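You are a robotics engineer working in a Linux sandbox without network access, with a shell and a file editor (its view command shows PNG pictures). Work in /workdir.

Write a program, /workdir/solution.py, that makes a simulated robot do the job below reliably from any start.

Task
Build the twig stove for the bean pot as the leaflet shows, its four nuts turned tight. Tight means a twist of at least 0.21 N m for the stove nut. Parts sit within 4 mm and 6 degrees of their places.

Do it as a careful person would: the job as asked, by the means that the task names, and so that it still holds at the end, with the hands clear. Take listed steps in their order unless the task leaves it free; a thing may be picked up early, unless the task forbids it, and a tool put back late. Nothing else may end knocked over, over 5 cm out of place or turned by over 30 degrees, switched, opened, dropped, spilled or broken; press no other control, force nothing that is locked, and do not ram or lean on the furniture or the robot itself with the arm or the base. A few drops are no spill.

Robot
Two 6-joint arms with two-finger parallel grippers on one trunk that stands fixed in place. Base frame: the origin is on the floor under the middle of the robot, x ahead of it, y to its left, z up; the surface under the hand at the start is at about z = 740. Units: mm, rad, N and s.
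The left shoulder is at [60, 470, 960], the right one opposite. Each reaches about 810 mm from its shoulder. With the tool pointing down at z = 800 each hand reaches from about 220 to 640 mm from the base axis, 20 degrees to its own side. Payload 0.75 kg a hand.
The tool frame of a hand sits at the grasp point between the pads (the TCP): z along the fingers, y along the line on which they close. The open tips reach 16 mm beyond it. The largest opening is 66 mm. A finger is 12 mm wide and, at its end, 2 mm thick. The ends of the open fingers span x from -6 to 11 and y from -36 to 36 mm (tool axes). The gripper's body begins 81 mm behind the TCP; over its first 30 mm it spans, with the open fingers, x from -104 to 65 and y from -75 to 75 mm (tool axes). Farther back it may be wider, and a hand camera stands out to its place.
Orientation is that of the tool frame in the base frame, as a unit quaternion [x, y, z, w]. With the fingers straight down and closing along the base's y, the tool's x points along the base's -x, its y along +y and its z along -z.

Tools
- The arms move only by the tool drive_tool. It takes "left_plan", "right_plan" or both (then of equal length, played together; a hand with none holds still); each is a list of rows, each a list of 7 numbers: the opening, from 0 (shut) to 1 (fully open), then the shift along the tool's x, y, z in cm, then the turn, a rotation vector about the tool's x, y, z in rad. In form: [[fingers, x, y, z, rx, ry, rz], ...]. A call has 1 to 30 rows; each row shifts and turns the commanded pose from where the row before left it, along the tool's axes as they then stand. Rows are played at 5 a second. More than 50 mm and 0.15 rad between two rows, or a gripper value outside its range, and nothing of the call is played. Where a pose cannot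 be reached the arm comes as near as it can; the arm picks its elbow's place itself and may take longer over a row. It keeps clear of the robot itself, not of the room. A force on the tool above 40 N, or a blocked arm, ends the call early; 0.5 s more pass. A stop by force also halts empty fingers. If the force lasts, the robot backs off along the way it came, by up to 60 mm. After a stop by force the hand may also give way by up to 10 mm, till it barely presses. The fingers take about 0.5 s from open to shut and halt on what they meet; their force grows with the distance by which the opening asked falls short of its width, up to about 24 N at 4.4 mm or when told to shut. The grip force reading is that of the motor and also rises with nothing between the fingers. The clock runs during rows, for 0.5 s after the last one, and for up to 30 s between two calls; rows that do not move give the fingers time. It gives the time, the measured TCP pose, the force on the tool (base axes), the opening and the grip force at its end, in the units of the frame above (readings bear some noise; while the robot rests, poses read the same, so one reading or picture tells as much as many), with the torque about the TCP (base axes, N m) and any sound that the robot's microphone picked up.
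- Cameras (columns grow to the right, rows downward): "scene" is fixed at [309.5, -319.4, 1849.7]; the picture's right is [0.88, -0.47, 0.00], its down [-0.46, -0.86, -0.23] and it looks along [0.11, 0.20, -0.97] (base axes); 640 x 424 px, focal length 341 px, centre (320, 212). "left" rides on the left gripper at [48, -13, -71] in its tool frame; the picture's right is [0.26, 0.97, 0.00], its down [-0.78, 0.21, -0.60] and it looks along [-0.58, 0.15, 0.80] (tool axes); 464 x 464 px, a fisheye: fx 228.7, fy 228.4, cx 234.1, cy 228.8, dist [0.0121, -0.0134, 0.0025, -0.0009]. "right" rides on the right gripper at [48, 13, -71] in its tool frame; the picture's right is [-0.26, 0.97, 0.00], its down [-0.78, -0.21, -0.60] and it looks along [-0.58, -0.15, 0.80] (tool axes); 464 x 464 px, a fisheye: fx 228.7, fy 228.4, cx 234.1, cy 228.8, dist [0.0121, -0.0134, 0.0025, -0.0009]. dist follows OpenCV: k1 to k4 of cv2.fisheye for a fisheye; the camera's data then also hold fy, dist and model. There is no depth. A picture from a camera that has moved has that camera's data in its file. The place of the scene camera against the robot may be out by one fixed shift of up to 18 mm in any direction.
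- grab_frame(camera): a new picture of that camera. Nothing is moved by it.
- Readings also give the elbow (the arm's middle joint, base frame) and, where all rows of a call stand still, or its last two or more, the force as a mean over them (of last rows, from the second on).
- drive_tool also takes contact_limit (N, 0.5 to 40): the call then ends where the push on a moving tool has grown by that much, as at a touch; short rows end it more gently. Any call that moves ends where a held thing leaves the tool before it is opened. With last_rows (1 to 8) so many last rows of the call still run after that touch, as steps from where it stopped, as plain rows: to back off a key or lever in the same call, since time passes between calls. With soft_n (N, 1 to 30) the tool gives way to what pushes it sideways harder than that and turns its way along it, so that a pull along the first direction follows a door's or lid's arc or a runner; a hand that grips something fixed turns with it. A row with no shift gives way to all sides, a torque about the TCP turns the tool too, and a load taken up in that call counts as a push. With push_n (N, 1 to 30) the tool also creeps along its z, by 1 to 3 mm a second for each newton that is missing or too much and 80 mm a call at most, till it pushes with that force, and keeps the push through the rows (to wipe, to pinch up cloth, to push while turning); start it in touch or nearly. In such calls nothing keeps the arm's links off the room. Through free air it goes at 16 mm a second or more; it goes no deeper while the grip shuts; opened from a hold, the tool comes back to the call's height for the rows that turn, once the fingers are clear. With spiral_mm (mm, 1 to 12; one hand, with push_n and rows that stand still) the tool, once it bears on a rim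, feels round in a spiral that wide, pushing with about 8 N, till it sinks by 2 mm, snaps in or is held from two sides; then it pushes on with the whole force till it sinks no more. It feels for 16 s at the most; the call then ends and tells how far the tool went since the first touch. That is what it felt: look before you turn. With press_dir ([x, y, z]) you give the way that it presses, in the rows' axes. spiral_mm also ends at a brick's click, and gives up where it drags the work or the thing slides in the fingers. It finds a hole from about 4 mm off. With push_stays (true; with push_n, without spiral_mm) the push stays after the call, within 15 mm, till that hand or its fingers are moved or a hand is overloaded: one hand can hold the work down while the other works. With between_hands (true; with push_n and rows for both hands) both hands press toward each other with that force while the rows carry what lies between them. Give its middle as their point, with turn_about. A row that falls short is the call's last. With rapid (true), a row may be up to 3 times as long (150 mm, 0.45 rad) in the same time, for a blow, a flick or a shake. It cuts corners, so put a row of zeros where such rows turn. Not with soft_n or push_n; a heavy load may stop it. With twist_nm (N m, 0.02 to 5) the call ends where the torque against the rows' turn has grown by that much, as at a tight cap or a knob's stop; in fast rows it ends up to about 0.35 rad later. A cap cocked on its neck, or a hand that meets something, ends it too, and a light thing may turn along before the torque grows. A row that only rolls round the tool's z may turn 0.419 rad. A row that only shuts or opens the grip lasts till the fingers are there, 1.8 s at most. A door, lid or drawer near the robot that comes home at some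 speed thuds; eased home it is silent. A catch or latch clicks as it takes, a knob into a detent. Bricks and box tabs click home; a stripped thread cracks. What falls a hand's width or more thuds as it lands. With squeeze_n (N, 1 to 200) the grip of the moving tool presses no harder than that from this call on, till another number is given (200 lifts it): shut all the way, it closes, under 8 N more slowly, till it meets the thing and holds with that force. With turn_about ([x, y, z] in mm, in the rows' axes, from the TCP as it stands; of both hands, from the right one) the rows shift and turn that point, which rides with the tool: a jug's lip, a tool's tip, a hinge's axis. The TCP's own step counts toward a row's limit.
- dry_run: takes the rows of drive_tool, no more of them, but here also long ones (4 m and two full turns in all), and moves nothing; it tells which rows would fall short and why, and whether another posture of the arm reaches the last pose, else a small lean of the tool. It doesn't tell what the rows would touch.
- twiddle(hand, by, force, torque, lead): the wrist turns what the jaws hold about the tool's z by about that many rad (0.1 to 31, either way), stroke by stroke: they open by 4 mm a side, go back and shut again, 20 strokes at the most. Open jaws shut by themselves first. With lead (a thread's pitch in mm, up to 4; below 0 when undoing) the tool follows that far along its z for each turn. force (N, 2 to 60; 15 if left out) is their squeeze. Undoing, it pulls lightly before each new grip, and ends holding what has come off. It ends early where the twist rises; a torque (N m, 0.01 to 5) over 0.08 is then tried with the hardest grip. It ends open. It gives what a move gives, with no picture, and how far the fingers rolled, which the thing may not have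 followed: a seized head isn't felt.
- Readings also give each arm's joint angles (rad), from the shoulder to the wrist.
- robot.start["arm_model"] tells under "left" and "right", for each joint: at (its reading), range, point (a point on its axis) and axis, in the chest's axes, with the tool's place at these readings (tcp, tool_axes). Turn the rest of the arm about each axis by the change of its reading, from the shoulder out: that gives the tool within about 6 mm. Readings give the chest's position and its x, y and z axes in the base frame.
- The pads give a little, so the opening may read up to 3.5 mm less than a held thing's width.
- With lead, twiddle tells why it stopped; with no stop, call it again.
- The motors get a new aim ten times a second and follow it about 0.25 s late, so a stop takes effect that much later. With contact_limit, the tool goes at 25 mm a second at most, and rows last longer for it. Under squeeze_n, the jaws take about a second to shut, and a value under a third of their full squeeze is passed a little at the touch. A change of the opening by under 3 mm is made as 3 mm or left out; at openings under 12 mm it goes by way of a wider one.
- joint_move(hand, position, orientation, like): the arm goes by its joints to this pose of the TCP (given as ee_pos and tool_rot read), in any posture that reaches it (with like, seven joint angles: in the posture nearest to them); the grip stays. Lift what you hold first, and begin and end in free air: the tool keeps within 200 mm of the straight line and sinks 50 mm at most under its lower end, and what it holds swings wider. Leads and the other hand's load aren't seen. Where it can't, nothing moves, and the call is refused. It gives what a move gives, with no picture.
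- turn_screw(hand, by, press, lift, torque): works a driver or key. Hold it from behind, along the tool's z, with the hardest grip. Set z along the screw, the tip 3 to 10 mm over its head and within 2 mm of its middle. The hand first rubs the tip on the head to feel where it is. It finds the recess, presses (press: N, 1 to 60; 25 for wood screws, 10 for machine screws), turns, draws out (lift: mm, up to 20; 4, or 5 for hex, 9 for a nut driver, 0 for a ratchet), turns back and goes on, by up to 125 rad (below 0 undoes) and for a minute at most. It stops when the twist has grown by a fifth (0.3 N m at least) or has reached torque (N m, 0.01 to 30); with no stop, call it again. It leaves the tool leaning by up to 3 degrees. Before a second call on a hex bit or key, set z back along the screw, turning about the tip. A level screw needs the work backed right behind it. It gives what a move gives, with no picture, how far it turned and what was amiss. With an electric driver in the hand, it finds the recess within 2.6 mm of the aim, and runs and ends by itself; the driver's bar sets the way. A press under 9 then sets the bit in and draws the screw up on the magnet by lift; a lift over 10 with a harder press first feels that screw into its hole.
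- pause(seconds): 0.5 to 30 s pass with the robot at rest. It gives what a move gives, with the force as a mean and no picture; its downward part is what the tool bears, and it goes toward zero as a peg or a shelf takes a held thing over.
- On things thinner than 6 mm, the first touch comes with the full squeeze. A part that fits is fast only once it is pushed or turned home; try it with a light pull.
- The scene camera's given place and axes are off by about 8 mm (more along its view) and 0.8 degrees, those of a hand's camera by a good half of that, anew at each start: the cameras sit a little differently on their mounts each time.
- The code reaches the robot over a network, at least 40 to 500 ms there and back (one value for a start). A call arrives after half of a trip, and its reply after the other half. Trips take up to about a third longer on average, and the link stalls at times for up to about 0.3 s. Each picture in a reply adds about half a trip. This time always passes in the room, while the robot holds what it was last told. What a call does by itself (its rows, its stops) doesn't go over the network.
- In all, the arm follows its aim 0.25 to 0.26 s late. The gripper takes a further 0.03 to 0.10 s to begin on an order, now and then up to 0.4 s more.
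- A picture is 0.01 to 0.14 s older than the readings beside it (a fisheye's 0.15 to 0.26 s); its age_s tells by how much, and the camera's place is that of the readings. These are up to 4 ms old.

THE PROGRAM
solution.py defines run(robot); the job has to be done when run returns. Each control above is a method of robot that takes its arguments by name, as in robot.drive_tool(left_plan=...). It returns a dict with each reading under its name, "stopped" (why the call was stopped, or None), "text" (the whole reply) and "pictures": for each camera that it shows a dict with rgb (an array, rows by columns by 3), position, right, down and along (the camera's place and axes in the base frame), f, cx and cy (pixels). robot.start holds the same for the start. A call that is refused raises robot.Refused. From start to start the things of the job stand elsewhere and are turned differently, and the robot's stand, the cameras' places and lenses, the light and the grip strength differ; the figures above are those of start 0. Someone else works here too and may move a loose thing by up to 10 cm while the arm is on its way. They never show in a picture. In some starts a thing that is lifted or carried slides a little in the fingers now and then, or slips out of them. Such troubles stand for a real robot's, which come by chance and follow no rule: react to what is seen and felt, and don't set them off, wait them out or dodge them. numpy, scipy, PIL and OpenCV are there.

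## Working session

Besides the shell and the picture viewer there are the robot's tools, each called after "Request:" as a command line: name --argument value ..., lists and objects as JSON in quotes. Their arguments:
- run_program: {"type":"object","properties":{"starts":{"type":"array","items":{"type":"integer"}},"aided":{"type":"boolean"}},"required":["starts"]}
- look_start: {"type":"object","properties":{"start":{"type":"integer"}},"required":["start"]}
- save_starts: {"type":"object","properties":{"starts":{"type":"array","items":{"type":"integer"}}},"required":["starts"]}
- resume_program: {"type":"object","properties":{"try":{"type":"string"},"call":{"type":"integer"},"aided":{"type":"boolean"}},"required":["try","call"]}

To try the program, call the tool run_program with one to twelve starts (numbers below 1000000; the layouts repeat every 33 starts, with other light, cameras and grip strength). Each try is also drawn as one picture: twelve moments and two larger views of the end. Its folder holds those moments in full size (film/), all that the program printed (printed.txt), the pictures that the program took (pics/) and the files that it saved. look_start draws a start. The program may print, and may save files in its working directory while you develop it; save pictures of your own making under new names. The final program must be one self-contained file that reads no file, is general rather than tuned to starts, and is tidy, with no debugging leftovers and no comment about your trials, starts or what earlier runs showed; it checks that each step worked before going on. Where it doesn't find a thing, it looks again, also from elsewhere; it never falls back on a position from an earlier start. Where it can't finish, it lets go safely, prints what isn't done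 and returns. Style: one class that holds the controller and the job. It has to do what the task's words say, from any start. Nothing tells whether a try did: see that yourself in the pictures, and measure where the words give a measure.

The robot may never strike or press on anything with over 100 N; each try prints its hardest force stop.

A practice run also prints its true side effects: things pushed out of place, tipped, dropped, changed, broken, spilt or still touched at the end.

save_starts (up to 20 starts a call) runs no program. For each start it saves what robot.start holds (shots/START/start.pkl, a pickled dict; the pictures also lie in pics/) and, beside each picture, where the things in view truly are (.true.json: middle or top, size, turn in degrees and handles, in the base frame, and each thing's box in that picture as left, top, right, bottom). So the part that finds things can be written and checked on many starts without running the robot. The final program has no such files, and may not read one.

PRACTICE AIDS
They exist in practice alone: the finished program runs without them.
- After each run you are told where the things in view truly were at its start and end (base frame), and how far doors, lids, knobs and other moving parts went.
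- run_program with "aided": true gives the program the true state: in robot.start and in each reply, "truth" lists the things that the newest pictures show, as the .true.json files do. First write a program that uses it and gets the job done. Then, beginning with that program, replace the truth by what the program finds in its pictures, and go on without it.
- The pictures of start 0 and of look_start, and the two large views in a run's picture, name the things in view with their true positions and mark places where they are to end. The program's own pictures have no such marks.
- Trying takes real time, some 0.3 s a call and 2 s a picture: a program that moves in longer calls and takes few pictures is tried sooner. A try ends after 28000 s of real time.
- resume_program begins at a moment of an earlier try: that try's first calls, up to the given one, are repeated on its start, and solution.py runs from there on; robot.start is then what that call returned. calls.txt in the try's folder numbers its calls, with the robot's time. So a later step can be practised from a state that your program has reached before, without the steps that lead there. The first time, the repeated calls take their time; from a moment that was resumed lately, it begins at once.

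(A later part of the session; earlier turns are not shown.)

```bash
cd /workdir/dev; cat src/e_arm.py; cat lg.py; cat stub_part.py
```

```text
# -------------------------------------------------------------------------------------- arms

class Hand:
    """The gripper at a given opening, in the tool frame."""

    EDGES = [((8.52, 0.97, 19.14), (19.09, 24.47, -34.31), 40), ((-0.9, 0.02, 17.08), (-24.04, 6.25, -48.32), 40),
             ((9.31, 0.04, 16.88), (-0.9, 0.02, 17.08), 8), ((9.31, 0.04, 16.88), (19.18, 6.14, -37.4), 20),
             ((2.65, 1.92, -0.66), (-15.69, 6.91, -52.02), 25), ((2.65, 1.92, -0.66), (10.57, 5.89, -40.8), 20)]
    SCREWS = [(12.45, 8.07, -61.2), (0.57, 7.9, -61.22), (-11.19, 7.68, -61.25)]
    TIP = np.array([(9.3, 0, 17), (9.3, 2, 17), (-1, 0, 17), (-1, 2, 17)])
    KNEE = np.array([(19.5, 6, -38), (19.5, 25.5, -37), (-21, 5.5, -38), (-21, 25.5, -37)])
    ROOT = np.array([(x, y, z) for x in (-26, 19.5) for y in (6.5, 26.5) for z in (-50, -80)])
    BULGE = np.array([(18 + 11 * np.cos(angle), y, -48.5 + 11 * np.sin(angle))
                      for angle in np.linspace(-2, 2, 11) for y in (6.3, 26.5)])

    def __init__(self, opening):
        self.opening = opening

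    def both(self, points):
        return [(points + Y * self.opening / 2) * [1, side, 1] for side in SIDES]

    def outline(self, eye):
        """The edges of the fingers that show to the hand's own camera."""
        points, runs = [], []
        for start, end, count in self.EDGES:
            points.append(start + np.linspace(0.04, 0.9, count)[:, None] * np.subtract(end, start))
            runs.append(np.tile(np.subtract(end, start) / count, (count, 1)))
        outward = np.array([rotation(Y * index * np.pi / 4)[0] for index in range(8)])
        for screw in self.SCREWS:
            points.append(screw + 0.9 * outward)
            runs.append(np.cross(Y, outward))
        runs = np.vstack(runs)
        return np.vstack(self.both(np.vstack(points))), np.vstack([runs * [1, side, 1] for side in SIDES])

    def hides(self, points, eye):
        return np.zeros(len(points), bool)

    def pieces(self):
        """Corners of convex pieces that cover the fingers."""
        pieces = (np.vstack([self.TIP, self.KNEE]), np.vstack([self.KNEE, self.ROOT]), self.BULGE)
        return [finger for piece in pieces for finger in self.both(piece)]

    def fingers(self):
        """The fingers as a stack of boxes."""
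        layers = [self.TIP + share * (self.KNEE - self.TIP) for share in (0, 0.1, 0.2, 0.35, 0.5, 0.75, 1)]
        pieces = [np.vstack(pair) for pair in zip(layers, layers[1:] + [np.vstack([self.ROOT, self.BULGE])])]
        return Shape([np.c_[finger.min(0), finger.max(0)] for piece in pieces for finger in self.both(piece)])

    def balls(self, camera_side):
        """Balls (x, y, z, radius) that cover the fingers, the gripper's body, the camera and the wrist."""
        balls = []
        for share in (0, 0.07, 0.15, 0.25, 0.38, 0.54, 0.74, 1):
            corners = self.TIP + share * (self.KNEE - self.TIP)
            radius = (corners[1, 1] - corners[0, 1]) / 2
            row = np.linspace(corners[:2].mean(0) - 0.7 * radius * X, corners[2:].mean(0) + 0.7 * radius * X, 3)
            balls += [(*centre, radius) for centre in np.vstack(self.both(row - Z))]
        balls += [(*centre, 16) for centre in np.vstack(self.both(np.array([(-14, 16, -58), (16, 16, -54)])))]
        balls += [(x, y, -87, 15) for x in (-12, 10) for y in np.linspace(-64, 64, 9)]
        balls += [(55, 15 * camera_side, -79, 15), (34, 12 * camera_side, -85, 10)]
        balls += [(x, y, z, 15) for x, z in ((-48, -122), (-76, -119), (-98, -109)) for y in (-12, 12)]
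        balls += [(0, 0, -115, 30)] + [(0, 0, z, 45) for z in (-150, -180, -210)]
        return np.array(balls)


class Arm:
    """One arm: its geometry, what has been learnt of its errors, and its latest readings.

    The six joints are waist, shoulder, elbow, forearm roll, wrist pitch and wrist roll. To get them
    to their `target`, their `command` allows for sag and runs ahead by a `lead` against friction.
    `trim` shifts the tool's goals by as much as it still misses them.
    """

    UPPER, CRANK, FORE, HAND = 305.85, 0.19595, 300.0, 199.8
    LOW = np.array([-2.4, -0.21, 0.36, -2.9, 0.3, -2.95])
    HIGH = np.array([2.4, 1.19, 2.8, 2.9, 2.16, 2.95])
    MOUNT = pose((48.3, 12.9, -70.6), Rotation.from_matrix(
        [[-0.25668, -0.77553, -0.57677], [0.9665, -0.20576, -0.15345], [0.00033, -0.59684, 0.80236]]).as_matrix())
    LINK = Shape(rods=[(0, 0, 45, -40, 300)])
    ERROR_SPREAD = np.array([0.02, 0.03, 0.03, 0.04, 0.04, 0.08, 0.015, 0.015, 0.015, 0.015])

    def __init__(self, side):
        self.side = side
        self.sign = 1 if side == "right" else -1
        self.signs = np.array([self.sign, 1, 1, self.sign, 1, self.sign])
        self.shoulder = np.array([60, -470 * self.sign, 960.0])
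        self.mount = np.diag([1, self.sign, 1, 1]) @ self.MOUNT @ np.diag([self.sign, 1, 1, 1])
        self.errors = np.zeros(10)
        self.joints = self.target = self.lead = self.command = np.zeros(6)
        self.trim = self.force = np.zeros(3)
        self.width = self.opening = 66.0
        self.load = self.grip = self.hold = None
        self.home, self.parked = pose((355, -455 * self.sign, 965), DOWN), True
        self.elbow_room = np.inf

    def links(self, joints):
        """The frames of the six joints and of the tool, by the drawings."""
        frame, frames = pose(self.shoulder), []
        reaches = (0, 0, self.UPPER, self.FORE, 0, 0)
        for axis, reach, angle in zip((Z, Y, Y, Z, Y, Z), reaches, joints + self.CRANK * np.array([0, 1, -1, 0, 0, 0])):
            frame = frame @ pose(Z * reach, rotation(axis * angle))
            frames.append(frame)
        return frames + [frame @ pose(Z * self.HAND)]

    def jacobian(self, joints, point=(0, 0, 0)):
        """How a point of the tool shifts, and the tool turns, with each joint."""
        *frames, tool = self.links(joints)
        axes = np.array([frame[:3, column] for frame, column in zip(frames, (2, 1, 1, 2, 1, 2))])
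        return np.hstack([np.cross(axes, carry(tool, point) - np.array(frames)[:, :3, 3]), axes]).T

    def burden(self, joints):
        """Roughly how hard the arm's weight turns each joint, in parts of the most that it can."""
        _, shoulder, elbow, roll, pitch, _ = joints.T
        level, steep = np.sin(shoulder + elbow), np.cos(shoulder + elbow)
        on_elbow = level + 0.3 * (steep * np.sin(pitch) * np.cos(roll) + level * np.cos(pitch))
        return np.array([0 * level, 0.8 * np.sin(shoulder + self.CRANK) + 0.5 * on_elbow, on_elbow,
                         -level * np.sin(pitch) * np.sin(roll),
                         level * np.cos(pitch) * np.cos(roll) + steep * np.sin(pitch), 0 * level]).T

    def bend(self, joints):
        """By how much the joints truly stand beyond their readings."""
        return self.errors[:6] + np.r_[0, self.errors[6:], 0] * self.burden(joints)

    def tool_at(self, joints):
        return self.links(joints + self.bend(joints))[-1]

    @property
    def tool(self):
        return self.tool_at(self.joints)

    def tools_at(self, path):
        return np.array([self.tool_at(joints) for joints in path])

    def bulk(self):
        """The arm and its hand as things that can be in the way."""
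        _, upper, fore, *_, tool = self.links(self.joints + self.bend(self.joints))
        return [Thing(self.LINK, upper), Thing(self.LINK, fore), Thing(GRIPPER, tool),
                Thing(Hand(self.width).fingers(), tool)]

    def balls(self):
        """Balls in the tool's frame that cover the hand and what it holds."""
        balls = Hand(max(self.width, self.opening)).balls(self.sign)
        if self.load:
            balls = np.vstack([balls, self.load.shape.balls @ self.hold.T + np.r_[self.hold[:3, 3], 0]])
        return balls

    def solve(self, tools):
        """The joint readings for one or more true poses of the tool; the elbow is straight if they are too far."""
        wrist = self.wrist(tools)
        cosine = np.clip((norm(wrist) ** 2 - self.UPPER ** 2 - self.FORE ** 2) / (2 * self.UPPER * self.FORE), -1, 1)
        waist, elbow = np.arctan2(wrist[..., 1], wrist[..., 0]), np.arccos(cosine)
        shoulder = (np.arctan2(norm(wrist[..., :2]), wrist[..., 2])
                    - np.arctan2(self.FORE * np.sin(elbow), self.UPPER + self.FORE * cosine))
        rest = Rotation.from_euler("zy", -np.stack([waist, shoulder + elbow], -1)).as_matrix() @ tools[..., :3, :3]
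        true = np.stack([waist, shoulder - self.CRANK, elbow + self.CRANK, np.arctan2(rest[..., 1, 2], rest[..., 0, 2]),
                         np.arccos(np.clip(rest[..., 2, 2], -1, 1)), np.arctan2(rest[..., 2, 1], -rest[..., 2, 0])], -1)
        return true - self.bend(true - self.bend(true))

    def wrist(self, tools):
        return tools[..., :3, 3] - self.HAND * tools[..., :3, 2] - self.shoulder

    def rise(self, joints, height):
        """The joints' way straight up to this height; it bends inward rather than straighten the elbow."""
        tool = self.tool_at(joints)
        climb = height - tool[2, 3]
        if climb < 1:
            return [joints]
        tools = np.array([raised(tool, step) for step in np.linspace(0, climb, int(climb / 20) + 2)[1:]])
        wrists, reach = self.wrist(tools), max(592, norm(self.wrist(tool)))
        excess = norm(wrists[:, :2]) - np.sqrt(reach ** 2 - wrists[:, 2] ** 2)
        tools[:, :2, 3] -= unit(wrists[:, :2]) * np.maximum(excess, 0)[:, None]
        return [joints, *np.clip(self.solve(tools), self.LOW + 0.04, self.HIGH - 0.04)]

    def leeway(self, joints):
        """How far the joints are from the nearest of their limits, or from taking the elbow to the wall."""
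        outward = -self.sign * np.sin(joints[..., 0]) * (100 + self.UPPER * np.sin(joints[..., 1] + self.CRANK))
        limits = np.minimum((joints - self.LOW) * [1, 1, 0.45, 1, 1, 1], self.HIGH - joints).min(-1)
        return np.minimum(limits, (self.elbow_room - outward) / 150)

    def sag(self, joints):
        """How far each joint's command has to stand off to bear the weight of the arm and its load."""
        loaded = 4e-6 * self.load.kind.weight * self.jacobian(joints)[2] if self.load else 0
        return loaded - np.array([0, 0.02, 0.007, 0.005, 0.005, 0]) * self.burden(joints)

    def slack(self, joints):
        """How far each joint's command has to run ahead to overcome its friction."""
        return (np.array([2.5, 5, 4, 3, 4, 1.5]) + np.array([0, 10, 4, 2, 2, 0]) * np.abs(self.burden(joints))) / 1000

    def read(self, reply):
        """Takes in the readings; the tool's position is read more finely than the joints."""
        joints = np.delete(reply[f"{self.side}_joint angles"], 2) * self.signs
        miss = reply[f"{self.side}_ee_pos"] - self.links(joints)[-1][:3, 3]
        joints = joints + np.linalg.pinv(self.jacobian(joints)[:3]) @ miss
        self.joints, self.width = joints, reply[f"{self.side}_width"]
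        self.force = np.array(reply[f"{self.side}_ft_force"])
        if self.load:
            self.load.pose = self.tool @ self.hold

    def overload(self, joints, weight, point):
        """By how much the arm and a weight at this point are a greater burden than the shoulder can lift."""
        return self.burden(joints)[..., 1] + weight * norm((point - self.shoulder)[:2]) / 7000 - 1.62

    def eased(self, joints):
        """These joint angles; but while the shoulder can't lift, other joints stand in for its short moves upward."""
        if not self.load or self.overload(self.joints, self.load.kind.weight, self.load.middle) < 0:
            return joints
        lack = np.clip(self.joints[1] - joints[1], 0, 0.04)
        motion = self.jacobian(joints, self.hold[:3, 3])[:3]
        waist, elbow, pitch = -lack * np.linalg.solve(motion[:, ::2], motion[:, 1])
        return joints + [waist, max(lack - 0.015, 0), elbow, 0, pitch, 0]

    def row(self, before, after):
        """The shift (cm) and the turn of the tool from one command to another."""
        return to_change(inverse(self.links(before)[-1]) @ self.links(after)[-1]) / [10, 10, 10, 1, 1, 1]

    def commands(self, path):
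        """Moves the target along the path, and gives the commands that make the joints follow it."""
        result = []
        for joints in path:
            slack = self.slack(joints)
            self.target, self.lead = joints, np.clip(self.lead + 4 * (joints - self.target), -slack, slack)
            result.append(np.clip(self.eased(joints) + self.sag(joints) + self.lead, self.LOW, self.HIGH))
        return result


"""lg.py RUN:START a b : log lines and calls"""
from an import *
a=sys.argv[1].split(':');r=int(a[0]) if len(a)==1 else tuple(map(int,a));lo,hi=map(int,sys.argv[2:4]);L={}
for l in open(rdir(r)+'/log.txt'):
    if l[0]=='[' and l[1].isdigit(): L.setdefault(int(l[1:].split()[0]),[]).append(' '.join(l.split()[2:])[:170])
for n,k,kw,rep in stream(rdir(r)+'/replies.pkl'):
    if lo<=n<=hi:
        o=''
        if k!='grab_frame':
            s=kw.get('hand') or ('left' if 'left_plan' in kw else 'right')
            o='%s%d %s w%s F%s '%(s[0],len(kw.get(s+'_plan',[])),np.round(rep[s+'_ee_pos']).astype(int),rep[s+'_width'],np.round(rep[s+'_ft_force']).astype(int))+(str(np.round(np.delete(rep[s+'_joint angles'],2),2)) if len(sys.argv)>4 else '')
        print(n,o+' | '.join(L.get(n,[])))
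import sys,time
sys.path.insert(0,'/workdir/dev')
from dv import *
import lib
lib.print=lambda *a:None
class Part(Dev):
    def assemble(s,kinds): return super().assemble(kinds[:10])
def run(robot):
    try: Part(robot).build()
    except SystemExit as x: print(x)
```

```bash
cd /workdir/dev; python lg.py 49:37 135 270
```

```text
135 r1 [ 442 -166  870] w17.6 F[2 2 0] settle [2.71 0.94 2.42]
136 r1 [ 445 -166  871] w17.6 F[-6 -7 -3] settle [0.64 1.2 1.91]
137 r1 [ 446 -166  872] w17.6 F[-7 -7 -3] settle [-0.36 0.33 0.32]
138 hold 17.6 0.8 586 25.69 [-1.4 -0.7 -1.4 -3.7 -1.8 -0.6] | wide 0.57 0.58 [-1.1 -0.1 1.7 0.1 0.2 -0. ] | drift 0.57 3103.07 0.62 [-1.1 -0.1 1.7 0.1 0.1 -0. ]
139 r1 [ 447 -165  871] w17.6 F[1 0 1] lower 15.2 [ -2.3 -1.05 -16.55] [0.6 0. 0.9]
140 r1 [ 445 -166  866] w17.6 F[ 2  1 -1] lower 12.2 [ -0.14 0.6 -11.38] [ 1.6 0.7 -0.6]
141 r1 [ 443 -166  863] w17.6 F[-2 -3  1] lower 9.2 [ 1.6 0.43 -8.32] [-2.5 -3.3 0.6]
142 r1 [ 444 -165  862] w17.6 F[-5 -6  2] lower 6.2 [ 0.45 0.25 -7.3 ] [-4.8 -5.5 1.8]
143 r1 [ 446 -165  858] w17.6 F[1 0 1] lower 3.2 [-0.89 -0.07 -3.49] [0.9 0.4 1. ]
144 r1 [ 445 -165  856] w17.6 F[2 1 0] lower 0.2 [-0.74 -0.02 -1.18] [ 2.1 1.4 -0.2]
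145 hold 17.6 0.77 586 21.11 [-1.3 -0.7 -1.5 -3.3 -2. -0.7] | wide 0.55 0.56 [-0.8 -0. 1.8 0.2 -0. -0.1] | drift 0.55 3107.07 0.67 [-0.7 0. 1.8 0.2 -0.1 -0. ] | in 0 1.56 0.82 [ 0.67 -0.26 -0.02] | * inserted fire brick 0 1.56 0.82
146 r1 [ 445 -165  855] w28.8 F[-2 -2  1] 
147 r9 [ 446 -163  896] w28.8 F[ 0  0 -4] 
148 wide 0.55 0.55 [-1. -0.2 1.3 0.2 -0. -0. ] | drift 0.55 3160.73 0.62 [-1. -0.1 1.3 0.2 -0. -0.1] | * seated fire brick 0.84 2.52 [ 0.4 -1. -0.5 -0.3 -0.7 -0.1] | CHECKPOINT fitted fire brick | * move fire brick 0.02 right 1
149 r8 [ 465 -287  861] w32.0 F[1 1 3] 
150 again fire brick 0.78 542.74 0.16 [-0.6 -0.3 0.4 0. -0.2 -0.5]
151 r5 [ 466 -287  854] w32.0 F[1 0 3] settle [0.98 0.66 0.75]
152 r7 [ 466 -286  834] w32.0 F[1 0 3] settle [0.08 0.24 1.07]
153 r1 [ 466 -286  833] w17.6 F[2 1 6] gripped 17.6 18
154 r10 [ 467 -286  863] w0.0 F[3 2 0] TEXT stopped in row 7 (right hand): the held thing left the tool; the commanded pose is now the measured one | SETBACK stopped in row 7 (right hand): the held thing left the tool; the commanded pose is now the measured one
155 r3 [ 467 -286  863] w0.0 F[5 2 1] 
156 r1 [ 468 -286  863] w14.0 F[3 2 1] 
157 r9 [ 465 -287  891] w14.0 F[ 0  0 -5] 
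158 r0 [ 468 -286  902] w14.0 F[ 1  0 -5] 
159 r8 [ 451 -251  942] w66.0 F[-5 -3 -2] 
160 wide 0.54 0.55 [-2.8 -0.6 -3.1 -0.7 -1.1 0.2] | drift 0.54 1443.24 4.89 [-2.4 -0.6 -2.1 -0.6 -0.5 0.2]
161 r12 [ 485 -325  936] w66.0 F[0 0 1] 
162 wide 0.69 0.69 [-0.5 -1.9 -0.9 -0.3 0.7 0.1] | drift 0.69 1985.47 1.58 [-0.7 -1.8 -0.7 -0.2 0.5 0.1] | * found fire brick 0.4 828.6 [ -3.5 2.6 -15.1 -0.3 1.2 -0.1] | * search 0 [] [] | * move fire brick 0.2 right 1
163 r23 [ 460 -238  864] w32.0 F[1 1 2] 
164 wide 0.7 0.71 [-0.6 1. -0.6 0.3 0.4 0.4] | again fire brick 0.7 563.81 0.26 [-0.6 1.1 -0.6 0.3 0.4 0.4]
165 r5 [ 460 -238  855] w32.0 F[1 0 3] settle [ 0.69 -0.11 0.5 ]
166 r7 [ 460 -238  834] w32.0 F[1 1 4] settle [ 0.73 -0.19 1.01]
167 r1 [ 460 -238  834] w17.6 F[1 1 7] gripped 17.6 18
168 r10 [ 458 -238  868] w17.6 F[ 2  1 -8] 
169 wide 0.65 0.64 [ 0.6 -1.1 -0.2 -1.1 -0.4 0. ] | hold 17.6 0.65 705 2.79 [ 0.6 -0.3 -1.2 -1.1 0.5 0.2] | put 0.05
170 r30 [ 496 -106  894] w17.6 F[1 1 0] 
171 r3 [ 497 -106  873] w17.6 F[2 1 0] CHECKPOINT hover | joints [ 0.64 0.75 1.05 0.16 1.2 -0.98]
172 hold 17.6 0.81 694 2.7 [-0.2 -0.2 -2.6 -0.7 1.6 0.7] | wide 0.6 0.59 [ 0.5 -1.4 0.6 -0.4 -0.2 0. ] | drift 0.6 2484.84 0.7 [ 0.5 -1.4 0.6 -0.4 -0.1 0. ]
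173 r5 [ 500 -107  868] w17.6 F[1 1 0] settle [1.62 2.11 3.84]
174 r1 [ 500 -106  871] w17.6 F[-8 -5 -2] settle [1.21 0.99 1.14]
175 r1 [ 502 -105  872] w17.6 F[-10  -6  -3] settle [-0.1 -0.15 0.06]
176 hold 17.6 0.81 718 2.91 [-0.1 -0.1 -2.5 -1. 1.6 0.7] | wide 0.57 0.58 [ 0.7 -1.3 0.5 -0.3 -0.1 -0. ] | drift 0.57 2830.57 0.54 [ 0.6 -1.3 0.5 -0.3 -0.1 -0. ]
177 r1 [ 502 -106  867] w17.6 F[2 2 1] lower 15.2 [ 0.17 0.66 -13.4 ] [1.5 1.7 1.2]
178 r1 [ 502 -105  865] w17.6 F[2 1 0] lower 12.2 [ -0.47 0.01 -11.39] [ 1.8 0.9 -0.4]
179 r1 [ 501 -105  863] w17.6 F[2 0 1] lower 9.2 [ 0.7 -0.55 -8.89] [2.2 0. 0.7]
180 r1 [ 500 -105  858] w17.6 F[-2 -2  0] lower 6.2 [ 1.29 0.02 -4.52] [-2.1 -1.5 -0.5]
181 r1 [ 502 -105  855] w17.6 F[0 1 0] lower 3.2 [-0.3 -0.12 -1.5 ] [-0.1 0.8 -0.1]
182 hold 17.6 0.83 678 3.4 [ 0.2 -0.2 -1.7 -0.9 0.8 0.8] | wide 0.56 0.54 [ 0.6 -1.5 0.8 -0.4 -0.1 -0. ] | drift 0.56 2953.99 0.72 [ 0.6 -1.5 0.8 -0.4 -0.1 -0. ] | in 0 0.65 1.23 [-0.29 -0.1 0.01] | * inserted fire brick 0 0.65 1.23
183 r1 [ 502 -105  855] w28.8 F[1 1 2] 
184 r9 [ 505 -106  899] w28.8 F[ 1  1 -3] 
185 wide 0.59 0.58 [ 0.3 -2. 0.8 -0.5 -0.1 0. ] | drift 0.59 3031.23 1.06 [ 0.3 -2. 0.8 -0.5 -0.1 0. ] | * seated fire brick 0.87 2.36 [ 0.9 0.2 -0.2 0.7 -0.3 -0.1] | CHECKPOINT fitted fire brick | * move fire brick 0.02 right 1
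186 r25 [ 464 -289  863] w31.6 F[2 0 3] 
187 again fire brick 0.75 527.44 1.61 [ 1.5 -1.1 -2.2 -0.9 -0.9 0.2]
188 r5 [ 464 -286  854] w31.6 F[1 0 3] settle [ 0.82 -0.11 0.14]
189 r7 [ 462 -287  833] w31.6 F[1 0 2] settle [1.92 0.65 1.26]
190 r1 [ 464 -286  834] w31.6 F[-4 -3  0] settle [ 0.49 -0.2 0.33]
191 r1 [ 464 -286  834] w17.6 F[-1 -2  2] gripped 17.6 18
192 r10 [ 464 -285  865] w17.6 F[ 5  1 -7] 
193 hold 17.6 0.69 578 2.2 [-0.2 -0.5 -0.3 -0.6 -0.1 -0.2] | put 0.01
194 r30 [456 -98 983] w17.6 F[-10 -10  -6] 
195 r16 [434 -48 872] w17.6 F[-2 -4  0] CHECKPOINT hover | joints [ 0.87 0.79 0.98 -0.09 1.3 -2.25]
196 hold 17.6 0.75 576 1.02 [-0.1 -0.2 -0.5 -0.7 0.1 0.1] | wide 0.53 0.55 [ 2.7 0.6 0.9 0.3 -0.7 0. ] | drift 0.53 2099.82 1.68 [ 2.7 0.4 1.1 0.2 -0.6 0. ]
197 r1 [436 -48 868] w17.6 F[1 2 1] settle [3.55 0.36 5.81]
198 r1 [439 -48 873] w17.6 F[ -8 -10  -3] settle [0.26 1. 1.02]
199 hold 17.6 0.76 573 0.89 [-0.1 -0.2 -0.5 -0.7 -0. 0. ] | wide 0.56 0.55 [ 2. 0.7 0.4 0.3 -0.6 -0.1] | drift 0.56 2058.19 1.29 [ 2. 0.5 0.4 0.2 -0.6 -0.1]
200 r1 [438 -49 867] w17.6 F[ 2  2 -1] lower 15.2 [ 0.08 1.44 -11.97] [ 2.1 2.3 -0.8]
201 r1 [438 -49 862] w17.6 F[-7 -9 -3] lower 12.2 [ 0.91 1.73 -7.56] [-6.7 -9.3 -3.2]
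202 r1 [438 -47 861] w17.6 F[-11 -12  -2] lower 9.2 [ 0.46 -0.14 -6.35] [-11.3 -12. -2.3]
203 r1 [438 -47 857] w17.6 F[-6 -7 -2] lower 6.2 [ 0.7 0.08 -2.05] [-6.1 -7.2 -2.2]
204 hold 17.6 0.77 574 0.97 [-0.1 -0.2 -0.5 -0.7 -0.1 -0. ] | wide 0.51 0.52 [ 2.8 1.1 1.9 0.5 -0.7 0.1] | drift 0.51 2365.72 2.42 [ 2.6 0.9 2.2 0.3 -0.5 0.1] | in 0 0.68 1.38 [ 0.82 -0.51 -0.03] | * inserted fire brick 0 0.68 1.38
205 r1 [438 -47 855] w28.4 F[0 2 0] 
206 r9 [442 -46 903] w28.4 F[ 1  1 -5] 
207 drift 0.62 2055.86 0.88 [ 1.9 0.6 0.1 0.4 -0.2 0. ] | * seated fire brick 0.82 0.6 [-0.3 -0. 0.1 -0.2 0.3 0.1] | CHECKPOINT fitted fire brick | * move stove wall 1.51 right 1
208 r30 [ 461 -416  918] w18.4 F[10  2  0] 
209 r7 [ 460 -420  876] w18.4 F[1 0 2] 
210 again stove wall 0.55 789.68 0.32 [ 0.3 -0.3 1.3 -0.2 0.1 -0.2]
211 r5 [ 458 -419  869] w18.4 F[-2  0  2] settle [2.54 0.21 2.49]
212 r1 [ 461 -419  873] w18.4 F[-8 -1 -1] settle [-0.64 -0.04 -0.88]
213 r7 [ 460 -419  852] w18.4 F[1 0 2] settle [-0.02 0.1 0.04]
214 r1 [ 460 -419  852] w2.4 F[ 0 -1  4] gripped 2.4 3
215 r11 [ 459 -420  887] w2.4 F[ 0  0 -8] 
216 hold 2.4 0.61 653 3.78 [ 0.7 -0.2 0.7 -1.3 -2.6 -0.4] | put 1.37
217 r30 [ 453 -234 1005] w2.4 F[-7 -4 -6] 
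218 r9 [ 435 -182  980] w2.4 F[1 1 0] CHECKPOINT hover | joints [ 0.66 0.38 1.32 -0.02 1.39 -2.47]
219 hold 2.4 0.67 655 0.66 [-0.1 -0.2 0.3 -0.1 -0.6 0. ] | wide 0.55 0.56 [ 1.6 0.2 0.8 0. -0.4 -0. ] | drift 0.55 2000.72 0.83 [ 1.5 0.3 0.8 0. -0.4 -0.1]
220 r6 [ 439 -184  974] w2.4 F[-8 -6 -5] settle [1.3 1.26 3.78]
221 r1 [ 439 -183  976] w2.4 F[-8 -6 -5] settle [1.51 1. 1.79]
222 r1 [ 440 -182  977] w2.4 F[-8 -6 -6] settle [-0.21 0.08 0.09]
223 hold 2.4 0.66 658 1.33 [ 0.3 -0.1 0.3 -0.7 -1.6 -0.3] | wide 0.58 0.58 [ 0.8 -0.1 0.8 -0.3 0. -0. ] | drift 0.58 1831.87 0.61 [ 0.9 -0. 0.6 -0.2 0. -0. ]
224 r1 [ 440 -182  972] w2.4 F[11  8 -1] lower 104 [ 0.84 0.81 -101.69] [11. 8.1 -1.4]
225 r1 [ 440 -182  970] w2.4 F[ 6  4 -1] lower 101 [ 0.08 1.05 -99.8 ] [ 5.7 4. -1.1]
226 r1 [ 439 -182  967] w2.4 F[-2 -2 -1] lower 98 [ 0.51 0.29 -96.81] [-1.9 -1.8 -1.2]
227 r1 [ 439 -181  965] w2.4 F[0 0 1] lower 95 [ 0.57 -0.31 -94.1 ] [ 0. -0.5 1.2]
228 r1 [ 440 -181  963] w2.4 F[-1 -1  2] lower 92 [ 0.3 -0.63 -92. ] [-1.1 -0.7 1.6]
229 r1 [ 440 -181  958] w2.4 F[ 0 -1  2] lower 89 [ -0.01 -0.21 -87.5 ] [-0.3 -0.8 2. ]
230 hold 2.4 0.74 643 1.41 [ 0.2 -0.2 0.7 -0.7 -1. -0.2] | wide 0.57 0.56 [ 1.5 -0.2 0.4 -0.5 -0.3 0. ] | drift 0.57 1873.52 1.9 [ 1.4 -0.2 0.4 -0.5 -0.2 0. ] | in 0 87.03 0.54 [ 0.22 0.03 -0.06]
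231 r20 [ 440 -183  876] w2.4 F[-1  0 -1] 
232 r1 [ 440 -182  873] w2.4 F[1 1 1] lower 3 [-0.29 0.86 -1.99] [0.8 0.6 0.9]
233 hold 2.4 0.79 604 1.99 [ 1.2 0.3 -1.7 -0.1 -0. 0.1] | drift 0.65 1182.56 0.92 [ 1.2 0.1 1.1 -0.3 -0.2 -0.2] | down 0 4.85 3.33 [-0.11 0.72 0.1 ] | * inserted stove wall 0 4.85 3.33
234 r1 [ 441 -184  873] w13.6 F[1 0 3] 
235 r9 [ 443 -182  915] w13.6 F[ 3  1 -5] 
236 drift 0.63 1926.09 0.41 [ 1.3 0.3 0.9 -0. -0.1 0.1] | * seated stove wall 0.69 8.73 [ 1.8 -0.9 2.9 -0.9 0.1 -0.2] | CHECKPOINT fitted stove wall | * move stove wall 1.97 right 1
237 r30 [ 463 -500  899] w18.4 F[-3 -1  1] 
238 r2 [ 462 -501  874] w18.4 F[1 0 3] 
239 again stove wall 0.53 818.67 0.26 [-1.7 -0.4 0.4 -0.3 0.4 -0.1]
240 r5 [ 461 -499  867] w18.4 F[-1  0  3] settle [ 2.54 -0.42 2.13]
241 r1 [ 464 -499  868] w18.4 F[-8  1  1] settle [-0.11 0.25 1.13]
242 r7 [ 463 -500  850] w18.4 F[1 0 2] settle [ 0.36 0.47 -0.3 ]
243 r1 [ 463 -499  849] w2.4 F[4 0 6] gripped 2.4 3
244 r11 [ 463 -500  884] w2.4 F[ 2  0 -8] 
245 hold 2.4 0.62 600 7.68 [ 2. 0.6 -2.9 -0.3 -3.2 -0.9] | put inf | SETBACK the stove wall can't be put down as it is held
246 r3 [ 462 -500  882] w2.4 F[3 0 0] 
247 r9 [ 462 -500  919] w2.4 F[ 3  0 -7] 
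248 r0 [ 462 -500  920] w2.4 F[ 3  0 -8] * move stove wall 2.48 right 1
249 r14 [ 464 -458  877] w18.4 F[2 0 3] 
250 again stove wall 0.0 0.0 0.0 [0. 0. 0. 0. 0. 0.] | SETBACK the stove wall is not where it was
251 r3 [ 464 -457  877] w18.4 F[-3 -1  0] 
252 r9 [ 463 -456  915] w18.4 F[ 2  0 -4] 
253 r0 [ 463 -456  916] w18.4 F[ 0  0 -4] * found stove wall 0.0 0.0 [-0.2 1.8 0. 2.1 0.3 -0. ] | * search 0 ['stove wall'] [[458.0, -425.0, 801.0], [458.0, -465.0, 801.0]]
254 r6 [ 354 -452  964] w18.4 F[7 0 1] 
255 l11 [370 188 872] w66.0 F[-7  5  1] 
256 wide 0.81 0.81 [-0.4 0.6 0.1 -0.2 -0.2 0.1] | drift 0.81 627.35 0.31 [-0.4 0.2 -0.2 -0.1 -0.1 0. ]
257 l13 [ 270  -97 1055] w66.0 F[-7 14 -6] 
258 wide 0.59 0.59 [-0.3 1.5 -1.9 -0. -0. -0. ] | drift 0.59 2001.02 0.58 [-0.3 1.5 -1.5 0. 0. -0. ] | * search 1 [] [] | * move stove wall 2.37 right 1
259 l19 [347 459 961] w66.0 F[7 0 2] 
260 r20 [ 458 -465  879] w18.4 F[ 1 -1  3] 
261 again stove wall 0.83 288.64 38.04 [ 5. -14. 0.4 -8.6 -2.1 0.2]
262 r14 [ 459 -461  870] w18.4 F[1 0 3] settle [0.83 0.45 0.31]
263 r7 [ 460 -460  850] w18.4 F[2 0 4] settle [-0.34 0.17 0.86]
264 r1 [ 460 -453  849] w2.8 F[1 3 4] gripped 2.8 3
265 r10 [ 458 -453  882] w2.4 F[ 1  1 -9] 
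266 wide 0.59 0.62 [-4.7 0.9 3.4 0.3 -0.3 0.6] | hold 2.4 0.59 596 3.29 [ 2.9 -0.2 -3.9 -0.2 1.4 0.1] | put inf | SETBACK the stove wall can't be put down as it is held
267 r3 [ 458 -454  880] w2.4 F[-1  0  0] 
268 r9 [ 458 -453  918] w2.4 F[ 1  1 -8] 
269 r0 [ 458 -453  918] w2.4 F[ 2  1 -8] put 5.07
270 r25 [ 367 -110  977] w2.4 F[3 5 0] CHECKPOINT hover | joints [ 0.95 0.63 0.94 -0.21 1.84 2.48]
```

```bash
cd /workdir/dev; python lg.py 49:37 270 378 | cut -c1-230 | grep -v settle
```

```text
270 r25 [ 367 -110  977] w2.4 F[3 5 0] CHECKPOINT hover | joints [ 0.95 0.63 0.94 -0.21 1.84 2.48]
271 wide 0.63 0.63 [-0.2 -0. -1.1 0.2 0. 0.1] | hold 2.4 0.63 767 1.13 [ 3.4 -0.4 -3. -0.2 1.5 -0. ] | wide 0.47 0.48 [ 1.2 0.3 -0.8 -0.7 0.3 -0.9] | drift 0.47 1157.67 1.37 [ 1.3 1.1 -0.6 0. -0.5 -0.2]
274 wide 0.65 0.65 [ 0.1 -0.1 0.1 0.2 -0.1 0.1] | hold 2.4 0.65 760 0.72 [ 3.5 -0.3 -3.3 -0.2 1.2 -0.1] | wide 0.48 0.49 [ 1.3 -0.1 -0.6 -1.1 0.5 -1. ] | drift 0.48 1088.11 2.67 [-0.7 1.4 0.7 -0.4 0.2 -0.2]
275 r1 [ 368 -109  974] w2.4 F[ -8 -10  -6] lower 104 [ -0.58 -0.12 -104.6 ] [ -7.6 -10. -5.8]
276 r1 [ 368 -109  971] w2.4 F[ 2  3 -1] lower 101 [ 0.27 -0.16 -101.42] [ 2.2 3.2 -0.9]
277 r1 [ 367 -110  967] w2.4 F[ 1  1 -2] lower 98 [ 1.07 0.64 -97.51] [ 1.3 1.4 -1.5]
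278 r1 [ 368 -110  965] w2.4 F[0 0 0] lower 95 [ -0.02 -0.04 -95.61] [ 0.1 0.4 -0.1]
279 r1 [ 368 -110  962] w2.4 F[1 1 1] lower 92 [ -0.02 0.68 -92.81] [1.2 1.4 0.9]
280 r1 [ 368 -110  958] w2.4 F[2 1 0] lower 89 [ -0.07 1.25 -89.2 ] [1.8 1.1 0.2]
281 wide 0.61 0.61 [-0. 0.1 -0. 0.2 -0. 0.4] | hold 2.4 0.61 741 0.82 [ 3.5 -0.3 -3.3 -0.3 1.1 -0.3] | wide 0.53 0.5 [ 2. 0.8 -0.2 -0.8 0.1 -1. ] | drift 0.53 1102.89 0.88 [ 0.3 1.2 0.6 -0.2 0.1 0.1] | in 0 90.06 0.99 [ 0.54 -0.44
282 r20 [ 368 -111  875] w2.4 F[1 1 0] 
283 r1 [ 368 -111  872] w2.4 F[ 0 -1  0] lower 3 [ 1.01 0.55 -3.05] [-0.3 -0.9 -0.3]
284 wide 0.79 0.79 [-1.4 0.5 1.7 0.2 0. 0.4] | hold 2.4 0.79 670 1.47 [ 4.2 0.2 -5.3 -0.3 1.2 -0.3] | wide 0.62 0.61 [0.2 1. 0.8 0. 0.1 0.1] | drift 0.62 1505.22 0.34 [ 0.2 0.7 1. -0.1 0. 0.1] | down 0 4.89 1.46 [ 0.41 -0.84 0.06]
285 r1 [ 368 -110  871] w13.6 F[3 3 1] 
286 r9 [ 369 -110  914] w13.6 F[ 1  1 -5] 
287 wide 0.59 0.59 [ 0.3 1.8 1. 0.3 -0. 0.1] | drift 0.59 1826.67 0.49 [ 0.3 1.7 0.9 0.3 -0. 0.1] | * seated stove wall 0.69 8.05 [ 0.4 0.1 3.4 0.8 0.3 -0. ] | * move stove wall 2.45 right 1
288 r30 [ 366 -123  918] w18.4 F[ 7  6 -1] 
289 r3 [ 367 -123  895] w18.4 F[-2 -1  2] 
290 again stove wall 0.89 702.69 84.79 [ 2.5 -20.7 8.4 -12.2 1. -0.1]
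296 r1 [ 364 -117  876] w4.0 F[-3 -2  1] gripped 4.0 3
297 r24 [ 363 -114  993] w2.4 F[ 2  1 -8] 
298 wide 0.58 0.7 [-8.8 1.5 -4.8 0.2 0.1 0.1] | hold 2.4 0.7 700 3.03 [10.9 1.2 1.4 -0.2 -0.2 -0. ] | put 0.86
299 r18 [437 -33 983] w2.4 F[ -8 -12  -7] CHECKPOINT hover | joints [ 0.95 0.71 0.78 -0.26 1.48 0.94]
300 wide 0.6 0.6 [ 5.5 0.8 -4.3 0.5 -1.1 0.4] | hold 2.4 0.6 660 6.25 [ 8.7 -0. 6.8 -0.6 -1.2 -0.2] | wide 0.54 0.54 [-1.3 0.3 -0.1 0.6 0.5 -0. ] | drift 0.54 2210.88 2.64 [-1.2 0.3 0.4 0.5 0.4 -0.1]
304 wide 0.63 0.63 [-0.8 1.1 -1.4 1. 1.1 -0.2] | hold 2.4 0.63 658 3.42 [ 8.2 -0.4 8.2 -0.9 -0.2 0.5] | wide 0.53 0.51 [-1.1 0.4 0.1 0.5 0.5 -0. ] | drift 0.53 2091.87 1.96 [-1. 0.3 0.1 0.4 0.4 -0.1]
305 r1 [434 -30 982] w2.4 F[10 14 -1] lower 104 [ 0.77 -0.34 -99.26] [ 9.7 13.6 -1.3]
306 r1 [434 -29 981] w2.4 F[12 17  0] lower 101 [ 0.67 -0.75 -98.07] [11.5 17.2 0.5]
307 r1 [434 -31 978] w2.4 F[10 13 -1] lower 98 [ 0.56 0.51 -95.27] [ 9.6 13.2 -1.4]
308 r1 [434 -31 974] w2.4 F[12 16  0] lower 95 [ 0.44 0.37 -91.57] [12.2 15.9 -0.3]
309 r1 [434 -31 972] w2.4 F[11 17  0] lower 92 [ 0.49 0.62 -88.87] [11.1 17.2 -0.5]
310 wide 0.66 0.66 [-0.7 1.4 -0.3 1.3 0.5 -0.5] | hold 2.4 0.66 629 4.66 [ 8.2 -0.4 8.3 -1. 0.3 0.8] | wide 0.53 0.54 [-1.1 -0.1 1. 0.3 0.5 -0.1] | drift 0.53 2161.71 1.24 [-1.1 -0.1 0.4 0.3 0.4 -0.1] | in 0 90.15 1.26 [ 0.1 -1.28
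311 r21 [433 -31 888] w2.4 F[1 2 1] 
312 r1 [432 -31 885] w2.4 F[1 1 0] lower 3 [ 0.96 0.55 -2.4 ] [ 0.8 1.1 -0.5]
313 wide 0.73 0.72 [-0.6 1.2 1.4 0.7 -0.3 -0. ] | hold 2.4 0.73 542 1.4 [ 8.8 0.1 6.8 -0.7 -0.3 0.2] | wide 0.6 0.59 [ 0.2 0.4 -0.7 0.6 -0.2 -0. ] | drift 0.6 1783.54 1.05 [-0.4 0.4 1. 0.4 0.2 0. ] | down 0 3.23 1.98 [ 1.12 -0.11 
314 r1 [432 -31 883] w13.6 F[3 5 2] 
315 r9 [433 -29 928] w13.6 F[ 1  2 -5] 
316 wide 0.6 0.59 [-0.6 -0. -0.3 0.5 0.4 0. ] | drift 0.6 2077.21 1.79 [-0.7 0. -0.3 0.5 0.3 0. ] | * seated stove wall 0.53 26.17 [-5.1 -2.7 -2.5 -1.6 -0.2 -0.3] | SETBACK the stove wall is not where it was put
317 r3 [432 -28 930] w13.6 F[-5 -7 -3] 
318 r9 [432 -27 969] w13.6 F[ 0  0 -4] 
319 r0 [432 -27 970] w13.6 F[ 9 12  1] 
320 r12 [ 463 -172  996] w65.6 F[ 1  1 -3] 
321 wide 0.69 0.71 [-1.1 1.3 0.9 -0. -0.2 0.2] | drift 0.69 1924.93 0.69 [-0.9 1.3 0.6 -0. -0. 0.2]
322 r15 [ 369  -57 1001] w65.6 F[ 1  4 -3] 
323 wide 0.61 0.62 [-0.5 0.7 -1.3 0.2 0.8 -0. ] | drift 0.61 1343.86 1.99 [-0.6 0.7 -1.1 0.2 0.6 0. ] | * base 0.52 4199.99 [-0.5 -0.1 -0. 0.1 0.1 0.1]
324 r8 [393 -50 997] w65.6 F[ 8 10  1] 
325 wide 0.67 0.65 [-0.9 -0.9 -1.3 -0.1 0. 0.1] | drift 0.67 936.42 0.53 [-0.9 -1. -1.3 -0. 0.1 0.1]
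326 r14 [ 449 -106  986] w65.6 F[10  6  1] 
327 wide 0.64 0.63 [-0. 0.5 0.6 0. -0.3 -0. ] | drift 0.64 2076.27 0.21 [ 0.1 -0.1 0.2 0. -0.1 -0. ] | * found stove wall 0.63 922.16 [-0.1 -1.6 11. -0. -0.5 -0.1] | * move stove wall 2.48 right 1
328 r30 [438 -60 926] w18.8 F[-3 -5  1] 
329 r16 [433 -33 908] w18.8 F[ -7 -10   0] 
330 again stove wall 0.78 839.21 36.96 [ 7.3 14.7 -0.5 8.2 -0.3 0.1]
333 r1 [441 -34 877] w3.2 F[-3 -5  4] gripped 3.2 3
334 r22 [439 -35 942] w2.4 F[ 17  22 -12] 
335 wide 0.71 0.72 [ 3.1 -4.1 -12. -2.6 -3.4 0.1] | hold 2.4 0.71 504 34.15 [-6.3 0.1 9.3 -2.4 3.1 -1. ] | put 0.27
336 r8 [437 -32 986] w2.4 F[13 16  0] CHECKPOINT hover | joints [ 0.92 0.71 0.76 -0.18 1.48 -2.21]
337 wide 0.68 0.69 [-4.6 -1.1 0.9 -0.6 2.7 0.3] | hold 2.4 0.68 513 1.21 [-6.6 0.1 8.5 -0.5 0.7 -0.4] | wide 0.5 0.52 [ 3.3 1.2 1.8 0.6 -0.7 0.3] | drift 0.5 1591.69 2.88 [ 3.3 0.8 1.9 0.2 -0.8 0.2]
341 wide 0.72 0.72 [ 0.3 -0.2 0.6 -0.1 -0.4 0.2] | hold 2.4 0.72 511 0.24 [-6.5 -0.1 8.7 -0.1 0.8 -0.2] | wide 0.53 0.54 [ 3.1 -0.1 1.6 -0. -0.8 0.3] | drift 0.53 1432.12 2.46 [ 2.9 0.2 1.8 0.1 -0.7 0.3]
342 r1 [440 -32 986] w2.4 F[-6 -8 -4] lower 104 [ -0.18 1.27 -104.08] [-5.7 -8.4 -4.1]
343 r1 [439 -30 978] w2.4 F[ -8 -12  -7] lower 101 [ 1.27 0.38 -96.48] [ -8.5 -12. -6.7]
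344 r1 [440 -29 978] w2.4 F[0 2 2] lower 98 [ 0.07 -1.21 -96.67] [0.2 2.1 2.5]
345 r1 [440 -30 975] w2.4 F[ 6 10 -1] lower 95 [ 0.35 -0.68 -93.27] [ 5.9 9.5 -1. ]
346 r1 [440 -30 968] w2.4 F[11 18 -1] lower 92 [ 0.49 -0.3 -86.58] [11.2 17.5 -0.8]
347 wide 0.73 0.73 [ 0.8 -1.4 -1.2 -1. -0.5 0.1] | hold 2.4 0.73 496 1.87 [-6.8 -0.1 9.4 -0.9 1.3 -0.4] | wide 0.5 0.51 [ 3.8 -0.4 2. -0.5 -1.1 0.3] | drift 0.5 1441.68 0.87 [ 2.5 -0.3 1.5 -0.1 -0.3 0.2] | in 0 86.72 0.81 [ 1.57 0
348 r21 [440 -32 885] w2.4 F[2 2 0] 
349 r1 [440 -32 884] w2.4 F[ 1  1 -1] lower 3 [ 0.18 0.14 -2.43] [ 1. 1.2 -0.6]
350 wide 0.58 0.71 [-11.8 15.4 13.1 10.1 10.3 1.2] | hold 2.4 0.71 454 24.32 [ 0.1 -0. 0.7 10. -9. 1.9] | wide 0.52 0.51 [ 3.8 -1.4 -0.4 -1.3 -0.3 -0.2] | drift 0.52 1747.62 4.97 [ 3.7 -1. -0.3 -0.9 -0.4 -0.1] | down 0 31.25 24.7 
355 wide 0.42 0.84 [-21.2 11.4 8.8 9.1 6.9 2.4] | hold 3.2 0.84 439 25.28 [ -5.9 2.5 -10.2 9.4 -15.9 1.3] | wide 0.48 0.49 [ 3. 0.5 1.8 0.2 -0.3 0.2] | drift 0.48 970.33 1.15 [ 3. 0.4 1.8 0.1 -0.3 0.1]
356 r7 [442 -26 968] w2.8 F[ 7 17 -1] lower 104 [ 3.57 -1.76 -104.71] [ 7.3 17.2 -1.3]
357 r1 [443 -27 967] w2.8 F[ 6 15 -2] lower 101 [ 2.67 -1.1 -103.8 ] [ 6.2 15. -1.7]
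358 r1 [444 -29 964] w2.8 F[ 6 16 -2] lower 98 [ 0.73 0.9 -100.71] [ 6.3 16.4 -1.8]
359 r1 [445 -29 961] w2.8 F[ 5 12 -1] lower 95 [ -0.1 1.28 -97.71] [ 5.3 12.5 -0.9]
360 r1 [445 -29 960] w2.8 F[1 4 0] lower 92 [ 0.11 1.42 -96.92] [0.8 3.8 0.1]
361 r1 [445 -28 960] w2.8 F[-4 -6  5] lower 89 [ -0.65 -0.36 -96.79] [-4. -5.5 5. ]
362 r29 [445 -27 960] w2.8 F[ 6 16 -1] rubbed [ 0.07 -0.88 -5.51] [ 6.5 15.8 -1.2]
363 wide 0.35 0.75 [-12.2 13.1 -3.4 9.1 12.4 2. ] | hold 2.8 0.75 342 21.72 [ -3.6 0.6 -0.7 9.2 -28.2 2.2] | wide 0.5 0.5 [ 2.8 -1.6 1.4 -0.8 -0.2 -0.1] | drift 0.5 956.73 2.8 [ 2.8 -1.6 1.4 -0.7 -0.1 0.1] | in 1 107.22 14.16 [ -1
368 wide 0.38 0.72 [-12.3 12.6 0.7 8.9 0.1 2.2] | hold 2.8 0.72 344 23.26 [-12.1 1.3 -9. 8.8 -28.3 2.9] | wide 0.48 0.49 [ 1.4 -1.3 2.4 -0.9 0.6 -0.4] | drift 0.48 682.57 2.76 [ 1.9 -0.8 2.7 -0.5 0.1 -0.1]
369 r1 [445 -24 975] w2.4 F[-7 -8 -3] lower 104 [ 3.45 -4.2 -105.67] [-6.9 -7.9 -3.3]
370 r1 [448 -27 969] w2.8 F[2 8 0] lower 101 [ -0.18 -1.05 -99.59] [1.6 7.9 0.2]
371 r1 [449 -29 965] w2.8 F[ 3 10 -1] lower 98 [ -0.88 1.13 -95.93] [ 2.8 10. -0.7]
372 r1 [449 -29 965] w2.8 F[-1  3  2] lower 95 [ -1.27 0.48 -95.91] [-1. 2.7 1.7]
373 r1 [449 -29 965] w2.8 F[0 4 4] lower 92 [ -1.52 0.35 -95.89] [0.3 3.7 4.5]
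374 r1 [449 -28 965] w2.8 F[0 4 6] lower 89 [ -2.36 0.02 -95.87] [-0.4 4.2 5.5]
375 r29 [451 -30 963] w2.8 F[ 8 14 -2] rubbed [-3.75 1.83 -4.24] [ 8.2 14.5 -1.8]
376 wide 0.45 0.76 [-11.1 15.9 -2.1 10. 3.5 -1.3] | hold 2.8 0.76 261 23.9 [-18.7 -0.4 -10.7 7.9 -31.8 6.5] | wide 0.49 0.5 [ 2.4 -0.8 2.5 -0.4 -0. -0.1] | drift 0.49 724.15 1.6 [ 2.4 -0.6 2.4 -0.2 -0.1 -0. ] | in 2 93.87 8.25 [-1
377 r20 [446 -24 883] w0.0 F[0 4 0] TEXT stopped in row 20 (right hand): the held thing left the tool; the commanded pose is now the measured one | SETBACK stopped in row 20 (right hand): the held thing left the tool; the commande
378 r3 [446 -24 883] w0.0 F[1 3 0] 
```

```bash
cd /workdir/dev; cat v.py z.py; python v.py 49:37 261 290 316 330 347 350
```

```text
"""v.py RUN[:START] n n ... : looks with their fits drawn (n<0: none drawn)"""
from an import *
a=sys.argv[1].split(':');r=int(a[0]) if len(a)==1 else tuple(map(int,a))
ms=stream(rdir(r)+'/marks.pkl');ns=[int(x) for x in sys.argv[2:]];f=2 if len(ns)<=2 else 1.4 if len(ns)<=3 else 1;ims=[]
for n in ns:
    p=look(r,abs(n));p.rgb=np.uint8(255*(p.rgb/255.)**.75);im=up(p.rgb,f)
    for k,(m,sh,T,share) in enumerate([x for x in ms if x[0]==n]):
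        tr=Trace(p,sh,p.frame@T,[],900)
        for u in (p.pixels(carry(T,tr.points))+.5)*f-.5: cv2.circle(im,tuple(np.round(u*8).astype(int)),5,COL[k%4],-1,cv2.LINE_AA,3)
    ims.append(lab(im,abs(n)))
save('a.png',tile(ims,min(len(ns),4 if len(ns)>6 or len(ns)==4 else 3)))
"""z.py RUN[:START] K n n ... : crops round the K-th fit of each look, plain and drawn"""
from an import *
a=sys.argv[1].split(':');r=int(a[0]) if len(a)==1 else tuple(map(int,a));K=int(sys.argv[2])
ms=stream(rdir(r)+'/marks.pkl');A=[];B=[]
for n in map(int,sys.argv[3:]):
    p=look(r,n);m,sh,T,share=[x for x in ms if x[0]==n][K]
    u=p.pixels(carry(T,Trace(p,sh,p.frame@T,[],900).points));c=(u.min(0)+u.max(0))/2;h=(u.max(0)-u.min(0)).max()/2+14;S=380;f=S/2/h
    M=np.array([[f,0,S/2-f*c[0]],[0,f,S/2-f*c[1]]]);im=cv2.warpAffine(np.uint8(255*(p.rgb/255.)**.75),M,(S,S),flags=cv2.INTER_CUBIC);A.append(lab(im,n))
    for v in (u-c)*f+S/2: cv2.circle(im,tuple(np.round(v*8).astype(int)),6,COL[0],-1,cv2.LINE_AA,3)
    B.append(lab(im,round(share,2)))
save('a.png',tile(A+B,len(A)))
```

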